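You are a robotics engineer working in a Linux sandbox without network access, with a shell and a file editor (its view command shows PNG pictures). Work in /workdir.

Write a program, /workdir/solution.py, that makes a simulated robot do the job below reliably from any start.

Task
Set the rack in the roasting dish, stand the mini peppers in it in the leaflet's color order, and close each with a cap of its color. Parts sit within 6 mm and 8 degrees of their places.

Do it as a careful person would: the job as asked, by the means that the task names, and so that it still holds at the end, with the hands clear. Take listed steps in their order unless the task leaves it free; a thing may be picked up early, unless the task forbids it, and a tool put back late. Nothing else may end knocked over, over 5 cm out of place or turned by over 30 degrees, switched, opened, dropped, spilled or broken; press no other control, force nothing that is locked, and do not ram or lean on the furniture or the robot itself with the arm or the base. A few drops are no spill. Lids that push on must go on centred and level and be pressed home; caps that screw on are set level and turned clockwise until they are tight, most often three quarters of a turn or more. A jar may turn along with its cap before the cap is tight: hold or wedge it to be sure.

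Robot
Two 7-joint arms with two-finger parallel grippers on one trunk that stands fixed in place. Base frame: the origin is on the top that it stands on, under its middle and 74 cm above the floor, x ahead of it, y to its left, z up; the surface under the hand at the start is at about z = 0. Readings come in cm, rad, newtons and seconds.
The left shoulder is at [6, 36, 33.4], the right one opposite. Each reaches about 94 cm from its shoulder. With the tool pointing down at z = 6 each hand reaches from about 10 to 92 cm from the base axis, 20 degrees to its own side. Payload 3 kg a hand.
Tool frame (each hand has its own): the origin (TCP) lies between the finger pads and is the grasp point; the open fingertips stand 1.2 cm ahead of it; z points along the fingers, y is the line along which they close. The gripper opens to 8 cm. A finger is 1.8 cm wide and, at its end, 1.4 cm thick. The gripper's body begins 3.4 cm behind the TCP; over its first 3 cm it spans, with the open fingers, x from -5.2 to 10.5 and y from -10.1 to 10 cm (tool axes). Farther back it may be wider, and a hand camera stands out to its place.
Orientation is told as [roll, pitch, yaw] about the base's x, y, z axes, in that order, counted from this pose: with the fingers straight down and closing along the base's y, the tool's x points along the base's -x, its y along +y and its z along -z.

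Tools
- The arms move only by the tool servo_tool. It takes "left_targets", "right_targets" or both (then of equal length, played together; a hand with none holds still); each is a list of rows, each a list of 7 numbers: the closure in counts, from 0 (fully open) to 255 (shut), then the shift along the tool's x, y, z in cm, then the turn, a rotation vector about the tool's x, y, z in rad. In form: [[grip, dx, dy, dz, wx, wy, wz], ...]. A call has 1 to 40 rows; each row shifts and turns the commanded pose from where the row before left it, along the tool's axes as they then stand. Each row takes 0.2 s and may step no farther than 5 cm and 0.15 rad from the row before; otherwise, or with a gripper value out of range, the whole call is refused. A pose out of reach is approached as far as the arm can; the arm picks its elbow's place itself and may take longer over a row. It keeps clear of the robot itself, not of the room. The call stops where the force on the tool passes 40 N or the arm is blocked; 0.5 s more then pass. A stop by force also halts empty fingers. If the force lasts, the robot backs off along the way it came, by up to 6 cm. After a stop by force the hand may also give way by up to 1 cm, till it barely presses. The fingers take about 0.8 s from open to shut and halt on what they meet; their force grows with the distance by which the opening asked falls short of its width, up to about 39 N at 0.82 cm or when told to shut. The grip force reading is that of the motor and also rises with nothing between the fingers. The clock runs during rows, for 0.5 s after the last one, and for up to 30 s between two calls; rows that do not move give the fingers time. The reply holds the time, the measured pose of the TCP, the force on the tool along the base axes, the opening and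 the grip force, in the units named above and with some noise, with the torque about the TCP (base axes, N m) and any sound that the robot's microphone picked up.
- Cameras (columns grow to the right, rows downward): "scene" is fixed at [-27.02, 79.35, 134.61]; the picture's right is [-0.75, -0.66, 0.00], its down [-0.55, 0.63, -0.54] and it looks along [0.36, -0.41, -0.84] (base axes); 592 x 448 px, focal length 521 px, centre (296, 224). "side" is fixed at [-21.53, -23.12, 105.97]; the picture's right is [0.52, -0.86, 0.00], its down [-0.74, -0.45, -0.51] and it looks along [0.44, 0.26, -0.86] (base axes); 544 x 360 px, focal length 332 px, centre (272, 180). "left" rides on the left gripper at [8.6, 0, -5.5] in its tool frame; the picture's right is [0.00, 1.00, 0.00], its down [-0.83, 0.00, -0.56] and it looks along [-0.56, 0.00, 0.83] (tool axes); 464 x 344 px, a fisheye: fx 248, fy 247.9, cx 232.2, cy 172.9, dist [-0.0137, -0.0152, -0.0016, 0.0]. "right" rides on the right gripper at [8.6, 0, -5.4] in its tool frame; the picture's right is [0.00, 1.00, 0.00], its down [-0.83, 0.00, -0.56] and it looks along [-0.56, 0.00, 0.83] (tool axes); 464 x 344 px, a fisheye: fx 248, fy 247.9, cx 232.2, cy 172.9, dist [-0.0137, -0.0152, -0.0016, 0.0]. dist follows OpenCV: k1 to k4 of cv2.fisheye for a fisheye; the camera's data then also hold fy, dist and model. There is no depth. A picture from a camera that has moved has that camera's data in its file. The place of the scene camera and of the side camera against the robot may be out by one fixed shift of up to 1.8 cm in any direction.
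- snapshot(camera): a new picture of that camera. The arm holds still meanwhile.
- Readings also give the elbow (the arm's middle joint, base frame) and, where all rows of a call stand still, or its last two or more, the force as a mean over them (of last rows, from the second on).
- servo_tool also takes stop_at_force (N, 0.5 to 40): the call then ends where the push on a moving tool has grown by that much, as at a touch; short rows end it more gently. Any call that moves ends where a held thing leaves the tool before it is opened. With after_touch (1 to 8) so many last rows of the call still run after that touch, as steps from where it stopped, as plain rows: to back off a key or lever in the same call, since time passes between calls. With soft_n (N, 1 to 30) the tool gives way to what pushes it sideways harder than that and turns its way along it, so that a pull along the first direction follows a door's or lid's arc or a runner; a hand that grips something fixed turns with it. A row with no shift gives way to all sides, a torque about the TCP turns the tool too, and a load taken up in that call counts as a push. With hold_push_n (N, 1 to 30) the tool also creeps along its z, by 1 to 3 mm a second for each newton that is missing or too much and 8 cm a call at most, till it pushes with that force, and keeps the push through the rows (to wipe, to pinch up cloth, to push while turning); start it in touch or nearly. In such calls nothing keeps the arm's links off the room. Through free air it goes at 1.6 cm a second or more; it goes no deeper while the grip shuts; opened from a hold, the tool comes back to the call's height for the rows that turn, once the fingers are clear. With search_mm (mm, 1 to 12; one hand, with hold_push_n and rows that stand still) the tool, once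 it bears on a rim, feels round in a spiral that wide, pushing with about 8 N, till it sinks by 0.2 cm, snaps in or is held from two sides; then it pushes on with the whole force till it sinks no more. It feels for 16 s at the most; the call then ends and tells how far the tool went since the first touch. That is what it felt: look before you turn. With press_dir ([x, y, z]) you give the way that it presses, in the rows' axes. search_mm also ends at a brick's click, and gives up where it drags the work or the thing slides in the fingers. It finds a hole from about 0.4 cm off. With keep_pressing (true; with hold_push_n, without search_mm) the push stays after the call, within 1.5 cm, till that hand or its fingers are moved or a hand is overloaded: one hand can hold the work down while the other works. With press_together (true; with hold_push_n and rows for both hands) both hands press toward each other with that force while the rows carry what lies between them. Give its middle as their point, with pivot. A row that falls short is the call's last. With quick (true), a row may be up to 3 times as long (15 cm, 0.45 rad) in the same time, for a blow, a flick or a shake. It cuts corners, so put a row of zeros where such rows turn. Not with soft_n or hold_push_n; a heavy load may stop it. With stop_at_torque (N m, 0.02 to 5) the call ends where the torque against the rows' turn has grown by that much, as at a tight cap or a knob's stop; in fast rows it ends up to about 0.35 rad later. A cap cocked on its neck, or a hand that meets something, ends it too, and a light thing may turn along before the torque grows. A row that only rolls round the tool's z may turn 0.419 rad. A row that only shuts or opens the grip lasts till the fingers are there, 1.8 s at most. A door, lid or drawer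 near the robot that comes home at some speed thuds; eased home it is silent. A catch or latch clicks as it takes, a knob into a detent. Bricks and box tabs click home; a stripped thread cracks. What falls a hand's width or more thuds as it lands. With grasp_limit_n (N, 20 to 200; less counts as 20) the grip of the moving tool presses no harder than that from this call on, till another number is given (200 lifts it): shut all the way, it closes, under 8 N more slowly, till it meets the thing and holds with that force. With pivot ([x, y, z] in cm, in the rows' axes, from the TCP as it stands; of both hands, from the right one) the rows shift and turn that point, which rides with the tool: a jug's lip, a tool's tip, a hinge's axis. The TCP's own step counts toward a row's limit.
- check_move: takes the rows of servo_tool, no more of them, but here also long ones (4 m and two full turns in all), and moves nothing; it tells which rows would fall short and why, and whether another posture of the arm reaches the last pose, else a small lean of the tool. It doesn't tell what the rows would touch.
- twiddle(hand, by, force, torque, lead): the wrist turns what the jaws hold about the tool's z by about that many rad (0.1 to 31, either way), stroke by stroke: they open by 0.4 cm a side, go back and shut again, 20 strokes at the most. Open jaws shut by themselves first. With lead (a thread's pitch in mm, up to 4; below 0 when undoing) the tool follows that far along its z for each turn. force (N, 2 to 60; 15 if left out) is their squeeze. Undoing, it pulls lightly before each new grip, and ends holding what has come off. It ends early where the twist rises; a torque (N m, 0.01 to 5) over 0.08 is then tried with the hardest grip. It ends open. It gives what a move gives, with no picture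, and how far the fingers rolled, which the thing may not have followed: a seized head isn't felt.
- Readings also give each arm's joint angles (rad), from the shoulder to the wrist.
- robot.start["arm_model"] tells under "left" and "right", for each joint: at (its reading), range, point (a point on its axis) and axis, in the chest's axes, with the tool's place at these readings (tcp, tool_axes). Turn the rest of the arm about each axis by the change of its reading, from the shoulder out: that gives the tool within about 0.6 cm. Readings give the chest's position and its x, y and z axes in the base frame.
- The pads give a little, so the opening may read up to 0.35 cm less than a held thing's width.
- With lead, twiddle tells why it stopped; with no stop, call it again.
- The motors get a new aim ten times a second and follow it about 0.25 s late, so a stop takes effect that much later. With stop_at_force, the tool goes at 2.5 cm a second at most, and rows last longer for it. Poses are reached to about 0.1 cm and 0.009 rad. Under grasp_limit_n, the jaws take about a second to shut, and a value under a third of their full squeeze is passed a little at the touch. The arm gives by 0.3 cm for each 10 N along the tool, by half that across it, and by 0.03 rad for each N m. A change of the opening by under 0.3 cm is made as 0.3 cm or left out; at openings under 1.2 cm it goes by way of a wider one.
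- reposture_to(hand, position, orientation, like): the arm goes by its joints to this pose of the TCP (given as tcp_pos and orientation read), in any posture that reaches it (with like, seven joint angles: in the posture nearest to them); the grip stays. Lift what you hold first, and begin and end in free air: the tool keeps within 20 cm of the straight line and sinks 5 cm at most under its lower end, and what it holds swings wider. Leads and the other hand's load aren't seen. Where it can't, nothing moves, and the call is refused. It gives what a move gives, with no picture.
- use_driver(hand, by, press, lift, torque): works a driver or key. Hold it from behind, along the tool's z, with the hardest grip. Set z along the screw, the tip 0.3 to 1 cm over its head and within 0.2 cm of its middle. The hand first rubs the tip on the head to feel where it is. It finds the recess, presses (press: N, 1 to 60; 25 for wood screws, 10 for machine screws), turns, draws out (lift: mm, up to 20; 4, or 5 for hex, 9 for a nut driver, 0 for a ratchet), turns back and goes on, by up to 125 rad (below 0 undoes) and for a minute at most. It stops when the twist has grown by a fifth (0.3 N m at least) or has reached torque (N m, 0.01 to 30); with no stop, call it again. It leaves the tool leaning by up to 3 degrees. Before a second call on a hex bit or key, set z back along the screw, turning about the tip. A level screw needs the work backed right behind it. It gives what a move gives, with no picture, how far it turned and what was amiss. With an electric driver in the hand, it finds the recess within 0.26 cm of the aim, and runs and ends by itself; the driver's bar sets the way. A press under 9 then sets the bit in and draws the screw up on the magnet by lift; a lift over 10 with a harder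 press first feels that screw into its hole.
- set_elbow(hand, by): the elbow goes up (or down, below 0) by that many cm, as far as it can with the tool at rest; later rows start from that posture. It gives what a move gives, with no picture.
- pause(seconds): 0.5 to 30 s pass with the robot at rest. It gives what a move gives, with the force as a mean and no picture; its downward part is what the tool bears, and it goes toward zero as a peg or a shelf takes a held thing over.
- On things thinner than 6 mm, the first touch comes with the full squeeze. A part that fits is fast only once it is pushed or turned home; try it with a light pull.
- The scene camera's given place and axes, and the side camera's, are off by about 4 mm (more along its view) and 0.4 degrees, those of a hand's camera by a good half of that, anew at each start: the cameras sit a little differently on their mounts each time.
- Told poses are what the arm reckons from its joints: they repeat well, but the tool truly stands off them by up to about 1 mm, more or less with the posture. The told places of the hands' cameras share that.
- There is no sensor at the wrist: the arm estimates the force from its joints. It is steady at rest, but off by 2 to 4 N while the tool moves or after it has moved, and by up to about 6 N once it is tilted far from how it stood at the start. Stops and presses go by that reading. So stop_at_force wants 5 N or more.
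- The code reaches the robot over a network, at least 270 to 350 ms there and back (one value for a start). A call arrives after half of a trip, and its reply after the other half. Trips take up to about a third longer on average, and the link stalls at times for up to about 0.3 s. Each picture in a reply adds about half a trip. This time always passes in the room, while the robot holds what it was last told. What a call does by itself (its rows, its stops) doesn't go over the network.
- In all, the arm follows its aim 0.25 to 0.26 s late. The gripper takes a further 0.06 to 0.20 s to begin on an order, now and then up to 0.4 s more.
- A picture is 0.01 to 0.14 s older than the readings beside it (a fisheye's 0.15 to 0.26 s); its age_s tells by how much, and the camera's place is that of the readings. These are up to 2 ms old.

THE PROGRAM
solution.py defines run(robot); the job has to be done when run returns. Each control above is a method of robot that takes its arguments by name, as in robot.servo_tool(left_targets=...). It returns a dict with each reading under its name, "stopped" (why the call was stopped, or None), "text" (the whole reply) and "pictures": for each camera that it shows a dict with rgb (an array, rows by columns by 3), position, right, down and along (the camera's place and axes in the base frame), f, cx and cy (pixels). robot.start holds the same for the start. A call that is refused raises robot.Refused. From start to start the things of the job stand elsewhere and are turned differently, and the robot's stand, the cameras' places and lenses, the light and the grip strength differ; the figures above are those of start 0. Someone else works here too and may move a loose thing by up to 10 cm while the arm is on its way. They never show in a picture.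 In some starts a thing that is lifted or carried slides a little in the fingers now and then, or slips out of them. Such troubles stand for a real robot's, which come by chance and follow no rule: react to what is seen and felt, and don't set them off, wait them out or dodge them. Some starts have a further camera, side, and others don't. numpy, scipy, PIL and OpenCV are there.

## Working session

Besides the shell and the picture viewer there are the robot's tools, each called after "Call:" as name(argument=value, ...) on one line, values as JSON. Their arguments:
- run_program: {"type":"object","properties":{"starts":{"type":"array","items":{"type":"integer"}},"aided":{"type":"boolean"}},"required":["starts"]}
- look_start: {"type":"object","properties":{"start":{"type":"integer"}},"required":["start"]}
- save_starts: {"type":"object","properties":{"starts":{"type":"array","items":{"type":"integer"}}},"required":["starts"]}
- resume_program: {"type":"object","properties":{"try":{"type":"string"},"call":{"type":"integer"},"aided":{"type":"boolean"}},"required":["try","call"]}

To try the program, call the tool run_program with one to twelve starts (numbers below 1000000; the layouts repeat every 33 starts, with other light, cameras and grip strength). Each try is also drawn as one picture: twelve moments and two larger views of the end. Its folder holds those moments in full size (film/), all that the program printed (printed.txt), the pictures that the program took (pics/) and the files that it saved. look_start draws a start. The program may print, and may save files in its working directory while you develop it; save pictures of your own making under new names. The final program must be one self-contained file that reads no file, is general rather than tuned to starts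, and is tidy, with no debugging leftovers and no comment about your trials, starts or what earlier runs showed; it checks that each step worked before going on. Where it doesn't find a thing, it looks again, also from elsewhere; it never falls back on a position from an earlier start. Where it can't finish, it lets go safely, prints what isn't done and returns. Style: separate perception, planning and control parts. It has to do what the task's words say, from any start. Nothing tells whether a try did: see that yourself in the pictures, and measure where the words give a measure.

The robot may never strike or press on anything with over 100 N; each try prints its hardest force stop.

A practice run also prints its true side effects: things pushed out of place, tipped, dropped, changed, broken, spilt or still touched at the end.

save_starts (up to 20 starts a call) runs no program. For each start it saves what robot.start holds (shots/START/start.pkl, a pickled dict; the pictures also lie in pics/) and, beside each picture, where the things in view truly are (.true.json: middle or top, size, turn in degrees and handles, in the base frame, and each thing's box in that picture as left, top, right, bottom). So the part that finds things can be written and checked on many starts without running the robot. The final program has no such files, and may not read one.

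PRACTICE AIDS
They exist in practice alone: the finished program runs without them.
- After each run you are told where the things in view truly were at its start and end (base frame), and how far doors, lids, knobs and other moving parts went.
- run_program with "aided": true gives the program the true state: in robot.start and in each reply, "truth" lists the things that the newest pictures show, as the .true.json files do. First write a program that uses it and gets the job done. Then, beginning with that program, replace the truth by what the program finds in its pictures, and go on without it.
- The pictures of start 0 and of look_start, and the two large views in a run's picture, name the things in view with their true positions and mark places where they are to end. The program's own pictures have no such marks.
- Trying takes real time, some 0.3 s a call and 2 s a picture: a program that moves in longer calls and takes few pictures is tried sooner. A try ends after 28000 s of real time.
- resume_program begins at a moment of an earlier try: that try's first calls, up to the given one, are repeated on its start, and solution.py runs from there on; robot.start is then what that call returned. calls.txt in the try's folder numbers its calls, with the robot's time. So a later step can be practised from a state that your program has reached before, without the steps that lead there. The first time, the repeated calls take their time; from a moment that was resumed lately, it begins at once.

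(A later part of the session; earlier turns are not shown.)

```bash
cd /workdir && cat src/80_job.py src/70_control.py
```

```text
# ----------------------------------------------------------------------------------------------
# The job
# ----------------------------------------------------------------------------------------------

OVERVIEWS = ((36, -28), (38, 18), (38, 62))
SEARCH_SPOTS = ((22, -8), (24, -40), (52, -38), (50, -10), (20, 20), (24, 60), (54, 56), (46, 76), (40, 36))
TOUCH, PATIENCE = 8.0, 12
SQUEEZE = {RACK: 40, PEPPER: 20, CAP: 20}


@dataclass
class Load:
    """A part in a hand, with its pose in the tool's frame."""
    pick: Stop
    part: Part
    in_tool: np.ndarray
    width: float

    @property
    def hand(self):
        return self.pick.hand


class Job:
    """Looks, plans and moves in turn, always going on from what the pictures last showed."""

    def __init__(self, robot):
        self.control, self.world = Control(robot), World()
        self.arms = self.control.arms
        self.mounts = {hand: np.eye(4) for hand in HANDS}
        self.shunned = {hand: [] for hand in HANDS}     # postures from which something failed
        self.rests, self.recent, self.load = {}, [], None
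        self.last_spot, self.unfound = None, 0          # of the part in work; parts that a search missed
        self.rng = np.random.default_rng(0)

    # Moving about ------------------------------------------------------------------------------

    def holds(self, hand):
        return self.load is not None and self.load.hand == hand

    def holds_rack(self):
        return self.load is not None and self.load.part.shape is RACK

    def carried(self):
        return replace(self.load.part, pose=self.control.tool(self.load.hand) @ self.load.in_tool)

    def space(self, hand):
        solids = world_solids(self.world)
        if self.load and not self.holds(hand):
            solids += part_solids(self.carried())
        return Space(self.arms, hand, self.control.postures(), solids)

    def spheres(self, hand):
        spheres = hand_balls(self.control.gap(hand))
        if self.holds(hand):
            return np.vstack([spheres, placed(self.load.in_tool, part_balls(self.load.part.shape))])
        return spheres

    def planner(self):
        return Planner(self.arms, self.control.postures(), self.rests, self.shunned)

    def go(self, hand, goal):
        """Take the arm to a posture along a free path."""
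        barred = []
        level = 0.35 if self.holds(hand) and self.holds_rack() else None
        for _ in range(5):
            space = self.space(hand)
            path = [] if travel(space.q, goal) < 0.05 else space.route(goal, self.spheres(hand), self.rng, barred, level)
            if path is None:
                break
            for q in path:
                before = self.control.postures()[hand]
                if not self.control.repose(hand, q):
                    barred.append((before, q))
                    break
                self.check_load()
                if travel(self.control.postures()[hand], q) > 0.3:
                    break
            if space.arm.akin(self.control.postures()[hand], goal):
                return
        self.shunned[hand].append(goal)
        raise NoWay(f"the {hand} arm found no free way")

    def make_room_for(self, hand):
        other = other_hand(hand)
        if other in self.rests and not self.holds(other):
            self.go(other, self.rests[other])

    def lift(self, hand):
        self.control.slide(hand, raised(self.control.tool(hand), HOVER))
        self.check_load()

    def check_load(self):
        if self.load is None or self.control.gap(self.load.hand) > 0.5 * self.load.width:
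            return
        hand, part = self.load.hand, self.carried()
        self.load, self.recent, self.last_spot = None, [], part.centre[:2]
        self.control.open(hand)
        if part.shape is RACK:
            self.world.rack = flat_pose(*part.centre[:2], yaw_of(part.pose))
            self.world.doubts |= {"dish", "rack"}
        raise StepFailed(f"the {part} slipped out of the fingers")

    # Looking -----------------------------------------------------------------------------------

    def picture(self, hand):
        """A picture from where the hand is; it also shows how the hand holds its load."""
        control, load = self.control, self.load
        screens = screen_solids(self.arms, hand, control.postures())
        if self.world.leaflet is not None:
            screens += leaflet_solids(self.world.leaflet)
        view = View(control.picture(hand), hand, control.tool(hand), control.gap(hand), self.mounts[hand], screens)
        if self.holds(hand):
            seen = find_in_hand(self.world, view, self.carried())
            load.part = seen
            if seen.score > 0.5:
                load.in_tool = np.linalg.inv(view.tool) @ seen.pose
        if load:
            mark_carried(view, self.carried())
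        return view

    def take_in(self, view, dish_confirmed=True):
        update_parts(self.world, view, self.recent, dish_confirmed)
        self.recent = self.recent[-3:] + [view]

    def look(self, hand):
        """Update the world by a picture from where the hand is, and clear up any doubt that it raises."""
        view = self.picture(hand)
        dish_confirmed = update_furnishings(self.world, view)
        if not self.world.doubts:
            self.take_in(view, dish_confirmed)
        self.clear_up()

    def clear_up(self):
        """Find the dish and the rack anew, from above, if they may have been moved."""
        world = self.world
        if world.doubts and self.holds_rack():
            self.go(self.load.hand, self.load.pick.hover)
        for name in sorted(world.doubts):
            find_again = find_dish_again if name == "dish" else find_rack_again
            for heading, distance in ((0.0, 34), (0.7, 34), (-0.7, 42), (0.0, 34)):
                hand = self.aim(getattr(world, name)[:3, 3], distance, slant=0.2, heading=heading)
                view = hand and self.picture(hand)
                if view and find_again(world, view):
                    self.take_in(view)
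                    break
                self.recent = []
            world.doubts.remove(name)

    def lookers(self, point):
        """The hands that could look at a point, the handiest first."""
        if self.load:
            return [other_hand(self.load.hand) if self.holds_rack() else self.load.hand]
        return sorted(HANDS, key=lambda hand: abs(np.linalg.norm(self.arms[hand].shoulder[:2] - point[:2]) - 30))

    def aim(self, target, distance, hands=None, **options):
        """Bring a hand's camera to bear on a point. Gives that hand, or None."""
        target = np.array(target, float)
        for hand in hands or self.lookers(target):
            self.make_room_for(hand)
            for q in self.space(hand).lookouts(target, distance, self.spheres(hand), **options):
                with suppress(NoWay):
                    self.go(hand, q)
                    return hand
        return None

    def look_at(self, target, distance, **options):
        hand = self.aim(target, distance, **options)
        if hand:
            self.look(hand)

    # Getting to know the table -----------------------------------------------------------------

    def survey(self):
        views = self.find_furnishings()
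        self.rests = {hand: self.space(hand).rest(self.world.corner) for hand in HANDS}
        self.read_leaflet()
        for hand in self.lookers(self.world.rack[:3, 3])[::-1]:
            views += self.calibrate(hand)
        for view in views:
            view.frame = view.told @ self.mounts[view.hand]
            view.screens += leaflet_solids(self.world.leaflet)
            self.take_in(view)
        for _, board in self.world.boards:
            for heading in (-0.7, 0.7):
                self.look_at(board[:3, 3], 32, slant=0.35, heading=heading)

    def find_furnishings(self):
        world, views = self.world, []
        for count, spot in enumerate(OVERVIEWS + SEARCH_SPOTS, 1):
            hand = self.aim((*spot, 0), 42, ["left" if spot[1] > 0 else "right"], slant=0.2, heading=0.0)
            views += [self.picture(hand)] if hand else []
            if count >= len(OVERVIEWS):
                find_furnishings(world, views)
                found = all(T is not None for T in (world.rack, world.dish, world.leaflet))
                if found and (len(world.boards) == len(BOARD_HALVES) or count > 6):
                    return views
        raise StepFailed("the dish, the rack or the leaflet is not to be seen")

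    def calibrate(self, hand):
        """Find how the hand's camera sits, from pictures of the dish with the hand turned."""
        for _ in range(3):
            views = [self.picture(hand) for heading in (-1.4, 0.0, 1.4)
                     if self.aim(self.world.dish[:3, 3], 30, [hand], slant=0.1, heading=heading)]
            if len(views) < 2:
                break
            find_dish_again(self.world, views[1])
            mount, (dish,) = calibrate(views, [(DISH_EDGES, self.world.dish)])
            if min(support(DISH_EDGES, [view], dish) for view in views) > GOOD_SUPPORT:
                self.mounts[hand], self.world.dish = mount, dish
                return views
        return []

    def read_leaflet(self):
        for across, distance in ((-12, 24), (-12, 18), (0, 32), (10, 24)):
            hand = self.aim(apply(self.world.leaflet, [on_sheet(across, 7.0)])[0], distance, HANDS[::-1],
                            slant=0.6, heading=yaw_of(self.world.leaflet))
            self.world.order = hand and read_order(self.picture(hand), self.world.leaflet)
            if self.world.order:
                return
        raise StepFailed("the leaflet's colour order can't be read")

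    def search(self, shape):
        """Look round the table, first where the last part was, until every open hole has its part."""
        heading = self.rng.uniform(-0.8, 0.8)
        spots = sorted((self.world.dish[:2, 3], *OVERVIEWS, *SEARCH_SPOTS),
                       key=lambda spot: np.linalg.norm(spot - self.last_spot))
        for spot in (self.last_spot, *spots):
            self.look_at((*spot, 0), 34, slant=0.15, heading=heading)
            for part in list(self.world.parts):
                if not part.proven and np.linalg.norm(part.centre[:2] - spot) < 25.0 and self.world.missing(shape):
                    self.make_sure_of(part)
            self.unfound = self.world.missing(shape)
            if not self.unfound:
                return

    def is_fresh(self, part):
        return part in self.world.parts and any(view in part.views for view in self.recent[-3:])

    def make_sure_of(self, part):
        """Look at a part from close by and from another side, unless it has just been seen well."""
        if part in self.world.parts and not (self.is_fresh(part) and len(part.views) > 1 and part.score > GOOD_MATCH):
            self.look_at(part.centre, 22, slant=0.45, away_from=part.views[-1].eye if part.views else None)

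    # Carrying ----------------------------------------------------------------------------------

    def is_above(self, stop):
        return (travel(self.control.postures()[stop.hand], stop.hover) < 0.35
                and np.linalg.norm((self.control.tool(stop.hand) - raised(stop.tool, HOVER))[:3, 3]) < 2.5)

    def hover_over(self, stop):
        self.make_room_for(stop.hand)
        self.go(stop.hand, stop.hover)
        if not self.load:
            self.control.open(stop.hand, stop.gap)
        self.look(stop.hand)

    def line_up(self, transfer, goals):
        """Go over the part and look, until the hand is above the grip that is planned for what it saw."""
        part = transfer.part
        for attempt in range(4):
            self.hover_over(transfer.pick)
            if part.shape is RACK:
                part = self.world.rack_part()
            elif attempt == 0:
                self.make_sure_of(part)
            if part.shape is not RACK and not self.is_fresh(part):
                raise StepFailed(f"the {part} is not where it was")
            transfer = self.planner().transfer(self.world, part, goals(part), [transfer.pick.hand])
            if transfer is None:
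                raise StepFailed(f"the {part} can't be taken as it lies")
            if self.is_above(transfer.pick):
                return transfer
        raise StepFailed(f"no steady way to take the {part} was found")

    def take(self, transfer):
        pick, part, control = transfer.pick, transfer.part, self.control
        hand = pick.hand
        control.open(hand, pick.gap)
        control.slide(hand, raised(pick.tool, HOVER - 3))
        if control.lower(hand, pick.tool, TOUCH) > 0.35:
            self.back_off(pick, f"a finger touched something on its way to the {part}")
        gap = control.close(hand, SQUEEZE[part.shape])
        if not -0.7 < gap - transfer.width < 0.5:
            self.back_off(pick, f"the fingers closed to {gap:.1f} cm on the {part}")
        in_tool = np.linalg.inv(control.tool(hand)) @ part.pose
        in_tool[1, 3] -= (in_tool[:3, 3] + part.shape.middle * in_tool[:3, 2])[1]
        self.load, self.recent = Load(pick, part, in_tool, gap), []
        self.world = self.world.without(part)
        self.lift(hand)

    def back_off(self, pick, reason):
        self.control.open(pick.hand, pick.gap)
        self.lift(pick.hand)
        self.shunned[pick.hand].append(pick.hover)
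        self.recent = []
        self.look(pick.hand)
        raise StepFailed(reason)

    def plan_place(self, goals):
        load = self.load
        grip = np.linalg.inv(load.in_tool)
        if load.part.shape is not RACK:
            grip = pose(rotation=turn(UP, np.pi / 2 - np.arctan2(grip[1, 1], grip[0, 1]))) @ grip
        return self.planner().places(self.world, load.hand, load.part, grip[None], load.width, goals)[0]

    def put(self, goals):
        """Carry the load over one of its goals(part), look, set it down and let go."""
        hand, control, looked = self.load.hand, self.control, False
        for _ in range(8):
            place = self.plan_place(goals(self.load.part))
            if place is None:
                break
            if not (looked and self.is_above(place)):
                self.hover_over(place)
                if self.holds_rack():
                    self.look_at(self.world.dish[:3, 3], 34, slant=0.8)
                looked = True
                continue
            on_a_pepper = self.load.part.shape is CAP and place.part_pose[2, 3] > DISH_RIM
            end = raised(place.tool, 0.3 if on_a_pepper else -0.05)
            control.slide(hand, raised(end, HOVER - 2))
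            short = control.lower(hand, end, TOUCH)
            self.check_load()
            if short < 0.4:
                return self.release(place.gap)
            control.slide(hand, raised(place.tool, HOVER))
            self.check_load()
            self.shunned[hand].append(place.hover)
            if self.holds_rack():
                self.world.doubts.add("dish")
            looked = False
        raise StepFailed(f"the {self.load.part} could not be set down there")

    def release(self, gap):
        hand, part = self.load.hand, self.carried()
        self.control.open(hand, gap)
        self.load, self.recent, self.last_spot = None, [], part.centre[:2]
        if part.shape is RACK:
            level = DISH_FLOOR * within(self.world.dish, (2.0, 2.0), part.centre)
            self.world.rack = flat_pose(*part.pose[:2, 3], yaw_of(part.pose), level)
        else:
            self.world.parts.append(replace(part, views=[], score=GOOD_MATCH, proven=True))
        self.lift(hand)
        self.look(hand)

    def put_aside(self):
        """Set the load down on a free spot, or else back where it came from."""
        part = self.carried()
        for upright in () if part.shape is RACK else (True, False):
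            for goals in set_down_poses(self.world, part, self.arms, part.centre, upright):
                if self.plan_place(goals):
                    return self.put(lambda _: goals)
        hand, pick = self.load.hand, self.load.pick
        self.make_room_for(hand)
        self.go(hand, pick.hover)
        self.control.lower(hand, pick.tool, TOUCH)
        return self.release(pick.gap)

    # The steps ---------------------------------------------------------------------------------

    def carry_out(self, move):
        def goals(part):
            poses = move.goals(self.world, part)
            if poses is None:
                raise StepFailed(f"the {part} doesn't belong there after all")
            return poses

        self.last_spot = move.transfer.part.centre[:2]
        self.take(self.line_up(move.transfer, goals))
        if self.holds_rack():
            self.look(self.load.hand)
        self.put(goals)

    def step(self):
        self.clear_up()
        shape = self.world.next_shape()
        if self.load:
            return self.put_aside()
        if shape is not RACK and (self.world.missing(shape) > self.unfound or not self.world.loose(shape)):
            self.search(shape)
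        move = self.planner().next_move(self.world)
        if move is None:
            raise StepFailed(f"no {shape.name} can be brought to its place")
        return self.carry_out(move)

    def inspect(self):
        for heading in (-0.6, 0.6):
            self.look_at(self.world.dish[:3, 3] + 4 * UP, 27, slant=0.3, heading=heading)

    def work(self):
        self.survey()
        fewest, idle = len(self.world.undone()), 0
        while self.world.undone() and idle < PATIENCE:
            try:
                self.step()
                if not self.world.undone():
                    self.inspect()
            except StepFailed as reason:
                print(f"Trying again: {reason}.")
            left = len(self.world.undone())
            fewest, idle = (left, 0) if left < fewest else (fewest, idle + 1)

    def stand_back(self):
        """Put down what is still held, and draw both arms clear."""
        for _ in range(3):
            with suppress(StepFailed):
                if self.load:
                    self.put_aside()
                for hand in self.rests:
                    self.go(hand, self.rests[hand])
                return


def run(robot):
    job = Job(robot)
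    try:
        job.work()
    except StepFailed as reason:
        print(f"Giving up: {reason}.")
    job.stand_back()
    undone = job.world.undone()
    print(f"Not done: {'; '.join(undone)}." if undone else "The job is done.")
# ----------------------------------------------------------------------------------------------
# Control
# ----------------------------------------------------------------------------------------------

FULL_GAP, SHUT = 8.0, 255


class Control:
    """Moves the arms and the fingers, and checks that they went where they were sent."""

    def __init__(self, robot):
        self.robot = robot
        self.arms = {hand: Arm(robot.start, hand) for hand in HANDS}
        self.state = robot.start
        self.closure = dict.fromkeys(HANDS, 0)

    def tool(self, hand):
        rotation = Rotation.from_euler("xyz", self.state[f"{hand}_orientation"]).as_matrix() @ TOOL_DOWN
        return pose(self.state[f"{hand}_tcp_pos"], rotation)

    def postures(self):
        return {hand: np.array(self.state[f"{hand}_joint angles"], float) for hand in HANDS}

    def gap(self, hand):
        return self.state[f"{hand}_finger_gap"]

    def picture(self, hand):
        return self.robot.snapshot(camera=hand)["pictures"][hand]

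    def servo(self, hand, rows, **options):
        self.state = self.robot.servo_tool(**{f"{hand}_targets": [[float(v) for v in row] for row in rows]}, **options)
        return self.state["stopped"]

    def rows_to(self, hand, goal, step):
        now = self.tool(hand)
        shift = goal[:3, 3] - now[:3, 3]
        spin = Rotation.from_matrix(now[:3, :3].T @ goal[:3, :3]).as_rotvec()
        count = int(np.clip(np.ceil(max(np.linalg.norm(shift) / step, np.linalg.norm(spin) / 0.1)), 1, 38))
        frames = now[:3, :3] @ Rotation.from_rotvec(np.outer(np.arange(count) / count, spin)).as_matrix()
        return [[self.closure[hand], *(shift / count) @ frame, *spin / count] for frame in frames]

    def slide(self, hand, goal):
        """Move the tool in a straight line through free air."""
        self.servo(hand, self.rows_to(hand, goal, 1.5))

    def lower(self, hand, goal, touch):
        """Move the tool down to the goal, stopping at a touch. Gives how far above it it ended."""
        self.servo(hand, self.rows_to(hand, goal, 0.4), stop_at_force=touch)
        return self.tool(hand)[2, 3] - goal[2, 3]

    def repose(self, hand, q):
        """Go to the posture by the joints. Returns False if the robot refuses that."""
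        goal = self.arms[hand].forward(q)[0]
        orientation = Rotation.from_matrix(goal[:3, :3] @ TOOL_DOWN).as_euler("xyz")
        try:
            self.state = self.robot.reposture_to(hand=hand, position=goal[:3, 3].tolist(),
                                                 orientation=orientation.tolist(), like=q.tolist())
        except self.robot.Refused:
            return False
        return True

    def open(self, hand, gap=FULL_GAP):
        closure = round(SHUT * (1 - gap / FULL_GAP))
        if closure != self.closure[hand]:
            self.closure[hand] = closure
            self.servo(hand, [[closure, 0, 0, 0, 0, 0, 0]])

    def close(self, hand, force):
        self.closure[hand] = SHUT
        self.servo(hand, [[SHUT, 0, 0, 0, 0, 0, 0]], grasp_limit_n=force)
        return self.gap(hand)
```

```bash
cd /workdir && cat src/60_transfer.py src/50_plan.py
```

```text
# ----------------------------------------------------------------------------------------------
# Planning: grips, and where to take a part next
# ----------------------------------------------------------------------------------------------

HOVER = 9.0
LEVELS = (0.0, 1.0, 2.5, 4.5, 6.5, HOVER)
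SPINS = pose(rotation=turn(UP, np.radians(np.arange(0, 360, 15))))
RELEASE_PLAY, EASY_COST = 1.2, 7.0


@dataclass
class Grips:
    """Ways to hold a part across one width: tool poses in the part's frame, and their costs."""
    tools: np.ndarray
    width: float
    costs: np.ndarray


def side_grips(heights, width, contact, lean=0.0):
    """Grips across the part's axis at every pitch. The pads touch it contact ahead of the TCP;
    lean moves that spot toward the lower corner of pitched pads."""
    pitch, height = grid(np.radians(np.arange(-180, 180, 10)), heights).T
    turned = turn((0, 1, 0), pitch) @ TOOL_DOWN
    spot = np.stack(np.broadcast_arrays(-lean * np.sin(pitch) * (np.cos(pitch) > 0), 0.0, contact), -1)
    tools = pose(np.outer(height, UP) - (turned @ spot[..., None])[..., 0], turned)
    return Grips(tools, width, 0.5 * np.abs(height - heights[0]))


def knob_grips():
    grips = side_grips((4.0,), 2 * KNOB_RADIUS, 0.4)
    return Grips((SPINS[:, None] @ grips.tools).reshape(-1, 4, 4), grips.width, np.tile(grips.costs, len(SPINS)))


END_GRIP = Grips(pose((-0.2, 0, PEPPER_HEIGHT / 2), [[[0, 0, 1], [1, 0, 0], [0, 1, 0]], [[0, 0, 1], [-1, 0, 0], [0, -1, 0]]]),
                 PEPPER_HEIGHT, np.full(2, 1.0))
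GRIPS = {RACK: [knob_grips()], PEPPER: [side_grips((4.3, 3.4), 4.9, 0.4), END_GRIP],
         CAP: [side_grips((1.05,), 4.6, 0.7, lean=0.9)]}


@dataclass
class Stop:
    """One end of a transfer: the tool's pose, the posture above it and the fingers' opening."""
    hand: str
    tool: np.ndarray
    hover: np.ndarray
    gap: float
    part_pose: np.ndarray
    cost: float


@dataclass
class Transfer:
    part: Part
    pick: Stop
    place: Stop
    width: float
    cost: float


@dataclass
class Move:
    """A transfer and its end: a hole, one of some poses aside, or for the rack the dish."""
    transfer: Transfer
    hole: int = None
    aside: np.ndarray = None

    def goals(self, world, part):
        """The poses at which the part may be left as the world now stands; None if there is none."""
        if self.aside is not None:
            return self.aside
        if part.shape is RACK:
            return spun(RACK, raised(world.dish, DISH_FLOOR))
        if part.shape is not world.next_shape() or part.colour != world.order[self.hole]:
            return None
        return spun(part.shape, world.aim(part.shape, self.hole))


def spun(shape, T):
    """The poses that are as good as this one for a part of that shape."""
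    if shape is RACK:
        return T @ SPINS[::len(SPINS) // 2]
    return (T if tilt_of(T) < 0.01 else axis_pose(T[:3, 3], T[:3, 2])) @ SPINS


def approaches(space, tools, gap, shunned):
    """For each tool pose: the cost of coming down onto it, and the posture to start from."""
    costs, hovers = np.full(len(tools), np.inf), np.zeros((len(tools), 7))
    spheres = hand_balls(gap)
    keep = np.flatnonzero((tools[:, 2, 2] < -0.3) & (np.abs(tools[:, 2, 1]) < 0.35))
    room = np.full(len(keep), np.inf)
    for level in LEVELS:
        here = space.hand_room(raised(tools[keep], level), spheres)
        room = np.minimum(room, here + (0.5 if level == 0 else 0))
        keep, room = keep[here > 0.1], room[here > 0.1]
    index, q, strain = space.stances(tools[keep], rolls=24)
    total = (strain + 0.5 * travel(q, space.q) + 4.0 * np.maximum(1.0 - room[index], 0) ** 2
             + 3.0 * (1 + tools[keep[index], 2, 2]) + 4.0 * np.abs(tools[keep[index], 2, 1])
             + 0.03 * np.maximum(-np.sign(space.arm.shoulder[1]) * tools[keep[index], 1, 3], 0))
    order = np.lexsort((total, index))
    best = order[np.arange(len(order)) - np.searchsorted(index[order], index[order]) < 3]
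    index, q, total = keep[index[best]], q[best], total[best]
    if len(index) == 0:
        return costs, hovers
    above = raised(tools[index], HOVER)
    way_up = space.arm.follow(q, above)
    room = space.arm_room(way_up[:, 1::2]).min(1)
    reached = np.linalg.norm(space.arm.forward(way_up[:, -1])[0][:, :3, 3] - above[:, :3, 3], axis=1) < 0.2
    total += 2.0 * np.maximum(travel(way_up[:, -1], q) - 0.6, 0) + 0.25 * np.maximum(2.0 - room, 0) ** 2
    for posture in shunned:
        tool = space.arm.forward(posture)[0]
        alike = (np.abs(dot(above[:, :3, 1], tool[:3, 1])) > 0.9) & (dot(above[:, :3, 2], tool[:3, 2]) > 0.9)
        total += 2.5 * (alike & (np.linalg.norm(above[:, :3, 3] - tool[:3, 3], axis=1) < 2.5))
        total += 2.5 * (travel(way_up[:, -1], posture) < 0.4)
    good = np.flatnonzero(reached & (room > 0) & (space.arm.slack(way_up).min(1) > 0.1))
    for k in good[np.argsort(-total[good])]:
        costs[index[k]], hovers[index[k]] = total[k], way_up[k, -1]
    return costs, hovers


class Planner:
    """Plans transfers in a given world. The arm that isn't used is taken to be at rest."""

    def __init__(self, arms, postures, rests, shunned):
        self.arms, self.postures, self.rests, self.shunned = arms, postures, rests, shunned
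        self.known_picks = {}

    def space(self, world, hand):
        return Space(self.arms, hand, {**self.rests, hand: self.postures[hand]}, world_solids(world))

    def stops(self, world, hand, poses, grips, gap):
        """For each grip: the best stop with the part at one of the poses, or None."""
        tools = poses[:, None] @ grips
        costs, hovers = approaches(self.space(world, hand), tools.reshape(-1, 4, 4), gap, self.shunned[hand])
        costs, hovers = costs.reshape(tools.shape[:2]), hovers.reshape(*tools.shape[:2], 7)
        return [Stop(hand, tools[i, j], hovers[i, j], gap, poses[i], costs[i, j]) if costs[i, j] < np.inf else None
                for j, i in enumerate(costs.argmin(0))]

    def picks(self, world, hand, part, grips):
        key = (hand, part, id(grips))
        if key not in self.known_picks:
            poses = part.pose[None] if part.shape is RACK else spun(part.shape, part.pose)
            wide, narrow = (self.stops(world, hand, poses, grips.tools, min(grips.width + play, FULL_GAP))
                            for play in (2.4, 1.4))
            narrow = [stop and replace(stop, cost=stop.cost + 1.0) for stop in narrow]
            self.known_picks[key] = [cheapest(pair) for pair in zip(wide, narrow)]
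        return self.known_picks[key]

    def places(self, world, hand, part, grips, width, goals):
        """For each grip: the best stop that leaves the part at one of the goals."""
        world = world.without(part)
        others = [solid for other in world.parts for solid in part_solids(other)]
        lowered = np.stack([placed(raised(goals, level), part_balls(part.shape)) for level in LEVELS])
        free = clearance(others, lowered).min(0) > -0.3
        if not free.any():
            return [None] * len(grips)
        return self.stops(world, hand, goals[free], grips, width + RELEASE_PLAY)

    def transfer(self, world, part, goals, hands=HANDS):
        """The cheapest way to carry the part to one of the goals in one go: (pick, place, width)."""
        best, least = None, np.inf
        for hand in hands:
            reach = np.linalg.norm(np.vstack([part.centre, goals[0, :3, 3]]) - self.arms[hand].shoulder, axis=1)
            for grips in GRIPS[part.shape] if reach.max() < 94 else ():
                picks = self.picks(world, hand, part, grips)
                usable = [j for j, pick in enumerate(picks) if pick]
                places = self.places(world, hand, part, grips.tools[usable], grips.width, goals) if usable else ()
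                for j, place in zip(usable, places):
                    cost = picks[j].cost + grips.costs[j] + place.cost if place else np.inf
                    if cost < least:
                        best, least = Transfer(part, picks[j], place, grips.width, cost), cost
        return best

    def way(self, world, part, goals, stages, limit):
        """The first transfer on a way to the goals with so many stops between, and its goals."""
        if stages == 0:
            transfer = self.transfer(world, part, goals)
            return (transfer, goals) if transfer and transfer.cost < limit else None
        for between in set_down_poses(world, part, self.arms, goals[0, :3, 3], upright=stages == 1):
            transfer = self.transfer(world, part, between)
            if transfer and transfer.cost < limit:
                moved = replace(part, pose=come_to_rest(part, transfer.place.part_pose))
                later = replace(world, parts=world.without(part).parts + [moved])
                if self.way(later, moved, goals, stages - 1, limit):
                    return transfer, between
        return None

    def next_move(self, world):
        """The handiest move that brings the job on; failing that, one that gets a part out of the way."""
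        shape = world.next_shape()
        if shape is RACK:
            in_the_way = [part for part in world.parts
                          if world.in_dish(part) or within(world.rack, RACK_HALF, part.centre)]
            transfer = self.transfer(world, world.rack_part(), spun(RACK, raised(world.dish, DISH_FLOOR)))
            return self.move_aside(world, in_the_way) or (transfer and Move(transfer))
        holes = sorted(world.open_holes(shape), key=lambda hole: min(
            np.linalg.norm(world.seat(PEPPER, hole)[:2, 3] - arm.shoulder[:2]) for arm in self.arms.values()))
        pairs = [(part, hole) for hole in holes for part in world.loose(shape) if part.colour == world.order[hole]]
        for stages, limit in ((0, EASY_COST), (1, EASY_COST), (0, 2 * EASY_COST), (1, 2 * EASY_COST),
                              (2, 2 * EASY_COST), (0, np.inf), (1, np.inf), (2, np.inf)):
            for part, hole in pairs:
                way = self.way(world, part, spun(shape, world.seat(shape, hole)), stages, limit)
                if way:
                    return Move(way[0], aside=way[1]) if stages else Move(way[0], hole=hole)
        return self.move_aside(world, sorted(world.loose(shape), key=world.in_dish, reverse=True))

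    def move_aside(self, world, parts):
        for part in parts:
            for upright in (True, False):
                for goals in set_down_poses(world, part, self.arms, part.centre, upright):
                    transfer = self.transfer(world, part, goals)
                    if transfer:
                        return Move(transfer, aside=goals)
        return None


def cheapest(stops):
    return min(filter(None, stops), key=lambda stop: stop.cost, default=None)


def come_to_rest(part, T):
    """Where a part that is let go at a pose ends: a slightly tilted one rights itself."""
    if tilt_of(T) > 1.2:
        return T
    return pose((*T[:2, 3], body_points(replace(part, pose=T))[:, 2].min()))


def free_spots(world, part, arms, toward, count=5):
    """Level, roomy spots (x, y, height) on or beside the boards, handy for a part bound for a point."""
    spots = grid(np.arange(16, 62, 2), np.arange(-56, 84, 2), [0])
    near, level = np.zeros(len(spots), bool), np.ones(len(spots), bool)
    for half, board in world.boards:
        inside = within(board, np.array(half) - 3.0, spots)
        near |= within(board, np.array(half) + (4.0, 14.0), spots)
        level &= inside | ~within(board, np.array(half) + 4.5, spots)
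        spots[inside, 2] = BOARD_TOP
    spots = spots[near & level]
    obstacles = world_solids(replace(world.without(part), boards=[]))[1:]
    room = clearance(obstacles, balls(spots + 2.5 * UP, 2.6)[:, None], limit=10.0)
    radius = np.array([np.linalg.norm(spots[:, :2] - arm.shoulder[:2], axis=1) for arm in arms.values()])
    cost = (0.03 * (np.linalg.norm(spots - part.centre, axis=1) + np.linalg.norm(spots - toward, axis=1))
            - 0.4 * room + 0.15 * np.maximum(34 - radius.min(0), 0))
    spots, chosen = spots[room > 2.5][np.argsort(cost[room > 2.5])], []
    while len(spots) and len(chosen) < count:
        chosen.append(spots[0])
        spots = spots[np.linalg.norm(spots - spots[0], axis=1) > 9.0]
    return chosen


def resting_at(part, spot, tilt, headings):
    """Poses of a part that just touches a spot with its axis so far tilted toward the headings."""
    T = pose(rotation=turn((0, 1, 0), tilt))
    lowest, centre = body_points(replace(part, pose=T))[:, 2].min(), replace(part, pose=T).centre
    T[:3, 3] = -centre[0], 0, -lowest
    return pose(spot) @ headings @ T


def set_down_poses(world, part, arms, toward, upright):
    """Sets of poses, best first, at which a part could be put down to take it anew."""
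    spots = free_spots(world, part, arms, toward)
    if upright:
        for tilt in (0.0, 0.25) if part.shape is PEPPER else (0.0, 0.45, 0.9):
            for spot in spots:
                yield np.concatenate([resting_at(part, spot, way * tilt, SPINS) for way in {1, -1 if tilt else 1}])
    elif part.shape is PEPPER:
        for spot in spots[:3]:
            for heading in SPINS[::4]:
                yield spun(PEPPER, resting_at(part, spot, PEPPER.rests[1], heading))


# ----------------------------------------------------------------------------------------------
# Planning: postures and paths
# ----------------------------------------------------------------------------------------------

LINK_MARGIN, SELF_MARGIN, PATH_MARGIN = 1.5, 1.0, 2.0
JOINT_WEIGHTS = np.array([1.0, 1.0, 1.0, 1.0, 0.7, 0.7, 0.5])
CAMERA_MOUNT = pose((8.6, 0, -5.5), np.array([(0, 1, 0), (-0.827, 0, -0.562), (-0.562, 0, 0.827)]).T)


def travel(q_from, q_to):
    return np.linalg.norm((q_from - q_to) * JOINT_WEIGHTS, axis=-1)


class Space:
    """The free space of one arm, with the other arm standing still."""

    def __init__(self, arms, hand, postures, solids):
        other = other_hand(hand)
        self.hand, self.arm, self.q = hand, arms[hand], postures[hand]
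        self.column = base_solids(self.arm)
        self.solids = solids + base_solids(arms[other]) + arm_solids(arms[other], postures[other])

    def hand_room(self, tools, spheres):
        return clearance(self.solids + self.column, placed(tools, spheres))

    def arm_room(self, q):
        """How far the links keep from the room and from the arm itself, beyond their margins."""
        links, tool = self.arm.link_balls(q)
        outline = np.vstack([balls(grid((0,), (-7.6, 0, 7.6), (-6.5,)), 3.4), balls([(9.2, 0, -6.4)], 2.1),
                             balls([(0, 7.6, -13.7)], 2.4)])
        far_end = np.concatenate([links[..., 10:, :], placed(tool, outline)], -2)
        apart = far_end[..., :, None, :] - links[..., None, :4, :] * (1, 1, 1, -1)
        own = np.min(np.linalg.norm(apart[..., :3], axis=-1) - apart[..., 3], (-1, -2))
        own = np.minimum(own, clearance(self.column, links[..., 8:, :]))
        return np.minimum(clearance(self.solids, links) - LINK_MARGIN, own - SELF_MARGIN)

    def strain(self, q, room):
        """The cost of a posture: near an obstacle, near a joint limit or with the wrist twisted."""
        return (0.25 * np.maximum(3.0 - room, 0) ** 2 + 6.0 * np.maximum(0.4 - self.arm.slack(q), 0)
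                + 0.15 * (q[..., 2] ** 2 + q[..., 4] ** 2))

    def stances(self, tools, rolls=36):
        """The free postures for the tool poses: (index of the pose, posture, cost).

        For a pose nearby they include the posture that a straight move from here ends in.
        """
        index, q = self.arm.postures(tools, rolls)
        here = self.arm.forward(self.q)[0]
        near = np.flatnonzero((np.linalg.norm(tools[:, :3, 3] - here[:3, 3], axis=1) < 14.0)
                              & (np.sum(tools[:, :3, :3] * here[:3, :3], (1, 2)) > 1 + 2 * np.cos(0.5)))
        if len(near):
            glided = self.arm.follow(np.tile(self.q, (len(near), 1)), tools[near])[:, -1]
            good = self.arm.slack(glided) > 0.1
            index, q = np.r_[index, near[good]], np.r_[q, glided[good]]
        room = self.arm_room(q)
        free = room > 0
        return index[free], q[free], self.strain(q[free], room[free])

    def passable(self, q_from, q_to, spheres, margin, keep_level):
        q = np.linspace(q_from, q_to, 3 + int(np.abs(q_to - q_from).max() / 0.035))
        tools = self.arm.forward(q)[0]
        points = tools[:, :3, 3]
        if points[:, 2].min() < points[[0, -1], 2].min() - 4.0:
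            return False
        if np.linalg.norm(points - np.linspace(points[0], points[-1], len(q)), axis=1).max() > 17.0:
            return False
        if keep_level and dot(tools[:, 2, :3], tools[0, 2, :3]).min() < np.cos(keep_level):
            return False
        room = self.arm_room(q)
        if room.min() < min(0.0, room[0] - 0.1, room[-1] - 0.1):
            return False
        room = self.hand_room(tools, spheres)
        return room.min() >= min(margin, room[0] - 0.1, room[-1] - 0.1)

    def route(self, goal, spheres, rng, barred=(), keep_level=None):
        """Postures to go through, joint by joint, from the present one to the goal; or None."""
        ends = np.array([self.q, goal])
        tools = self.arm.forward(ends)[0]
        lifted = [self.arm.follow(ends, raised(tools, height))[:, -1] for height in (6, 14, 24)]
        for spread in (0.15, 0.35, 0.7):
            anchors = np.concatenate([ends] + lifted)
            share = rng.random((160, 1))
            extra = (share * anchors[0::2][rng.integers(4, size=160)]
                     + (1 - share) * anchors[1::2][rng.integers(4, size=160)] + rng.normal(0, spread, (160, 7)))
            extra = np.concatenate(lifted + [extra])
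            free = (self.arm.slack(extra) > 0.1) & (self.arm_room(extra) > 0.5)
            free &= self.hand_room(self.arm.forward(extra)[0], spheres) > PATH_MARGIN + 0.5
            nodes = np.concatenate([ends, extra[free][:70]])
            path = self.search(nodes, spheres, barred, keep_level)
            if path is not None:
                return path
        return None

    def search(self, nodes, spheres, barred, keep_level):
        """The shortest way from node 0 to node 1; edges are checked only once they are on it."""
        lengths = travel(nodes[:, None], nodes[None]) + 0.4
        for q_from, q_to in barred:
            lengths[np.outer(travel(nodes, q_from) < 0.1, travel(nodes, q_to) < 0.1)] = np.inf
        checked = set()
        for _ in range(150):
            before = dijkstra(np.where(np.isfinite(lengths), lengths, 0), indices=0, return_predecessors=True)[1]
            if before[1] < 0:
                return None
            path = [1]
            while path[0] != 0:
                path.insert(0, before[path[0]])
            for edge in zip(path, path[1:]):
                if edge not in checked and not self.passable(*nodes[list(edge)], spheres, PATH_MARGIN, keep_level):
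                    lengths[edge] = lengths[edge[::-1]] = np.inf
                    break
                checked.add(edge)
            else:
                return nodes[path[1:]]
        return None

    def rest(self, corner):
        """A posture with the hand drawn up and out of the other arm's way."""
        x, y, z = self.arm.shoulder
        spots = [(x + ahead, max(y + np.sign(y) * 25, corner[1] + 17), z + 10) for ahead in (30, 36)]
        _, q, strain = self.stances(pose(spots, TOOL_DOWN))
        return q[np.argmin(strain + 0.3 * np.abs(q[:, 6]))] if len(q) else self.q

    def lookouts(self, target, distance, spheres, slant=0.0, heading=None, away_from=None, count=4):
        """Postures, best first, whose camera sees the target from about that distance.

        slant is the angle of the line of sight from the vertical; heading, if given, is the way
        that the camera faces; away_from is a point that the camera should keep well off.
        """
        headings = np.arange(16) * np.pi / 8 if heading is None else heading + np.array([0, -0.2, 0.2])
        options = grid(headings, slant + np.array([0, -0.25, 0.25]), (1.0, 1.25, 1.6))
        facing = turn(UP, options[:, 0])
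        sight = facing @ turn((0, 1, 0), -options[:, 1]) @ -UP
        pitch = np.radians(34 - 8) - options[:, 1]
        tools = pose(rotation=facing @ turn((0, 1, 0), pitch) @ TOOL_DOWN)
        eyes = np.asarray(target) - sight * distance * options[:, 2:]
        tools[:, :3, 3] = eyes - tools[:, :3, :3] @ CAMERA_MOUNT[:3, 3]
        cost = 4.0 * np.abs(options[:, 1] - slant) + 4.0 * (options[:, 2] - 1)
        if heading is not None:
            cost += 3.0 * np.abs(options[:, 0] - heading)
        if away_from is not None:
            cost += 12.0 * np.maximum(dot(-sight, unit(np.asarray(away_from) - target)) - 0.75, 0)
        free = np.flatnonzero(self.hand_room(tools, spheres) > PATH_MARGIN + 1.0)
        index, q, strain = self.stances(tools[free], rolls=24)
        total = cost[free[index]] + strain + travel(q, self.q)
        return distinct(q[np.argsort(total)], count)


def distinct(postures, count):
    """The first few postures that differ clearly from each other."""
    chosen = []
    while len(postures) and len(chosen) < count:
        chosen.append(postures[0])
        postures = postures[travel(postures, postures[0]) > 0.5]
    return chosen
```

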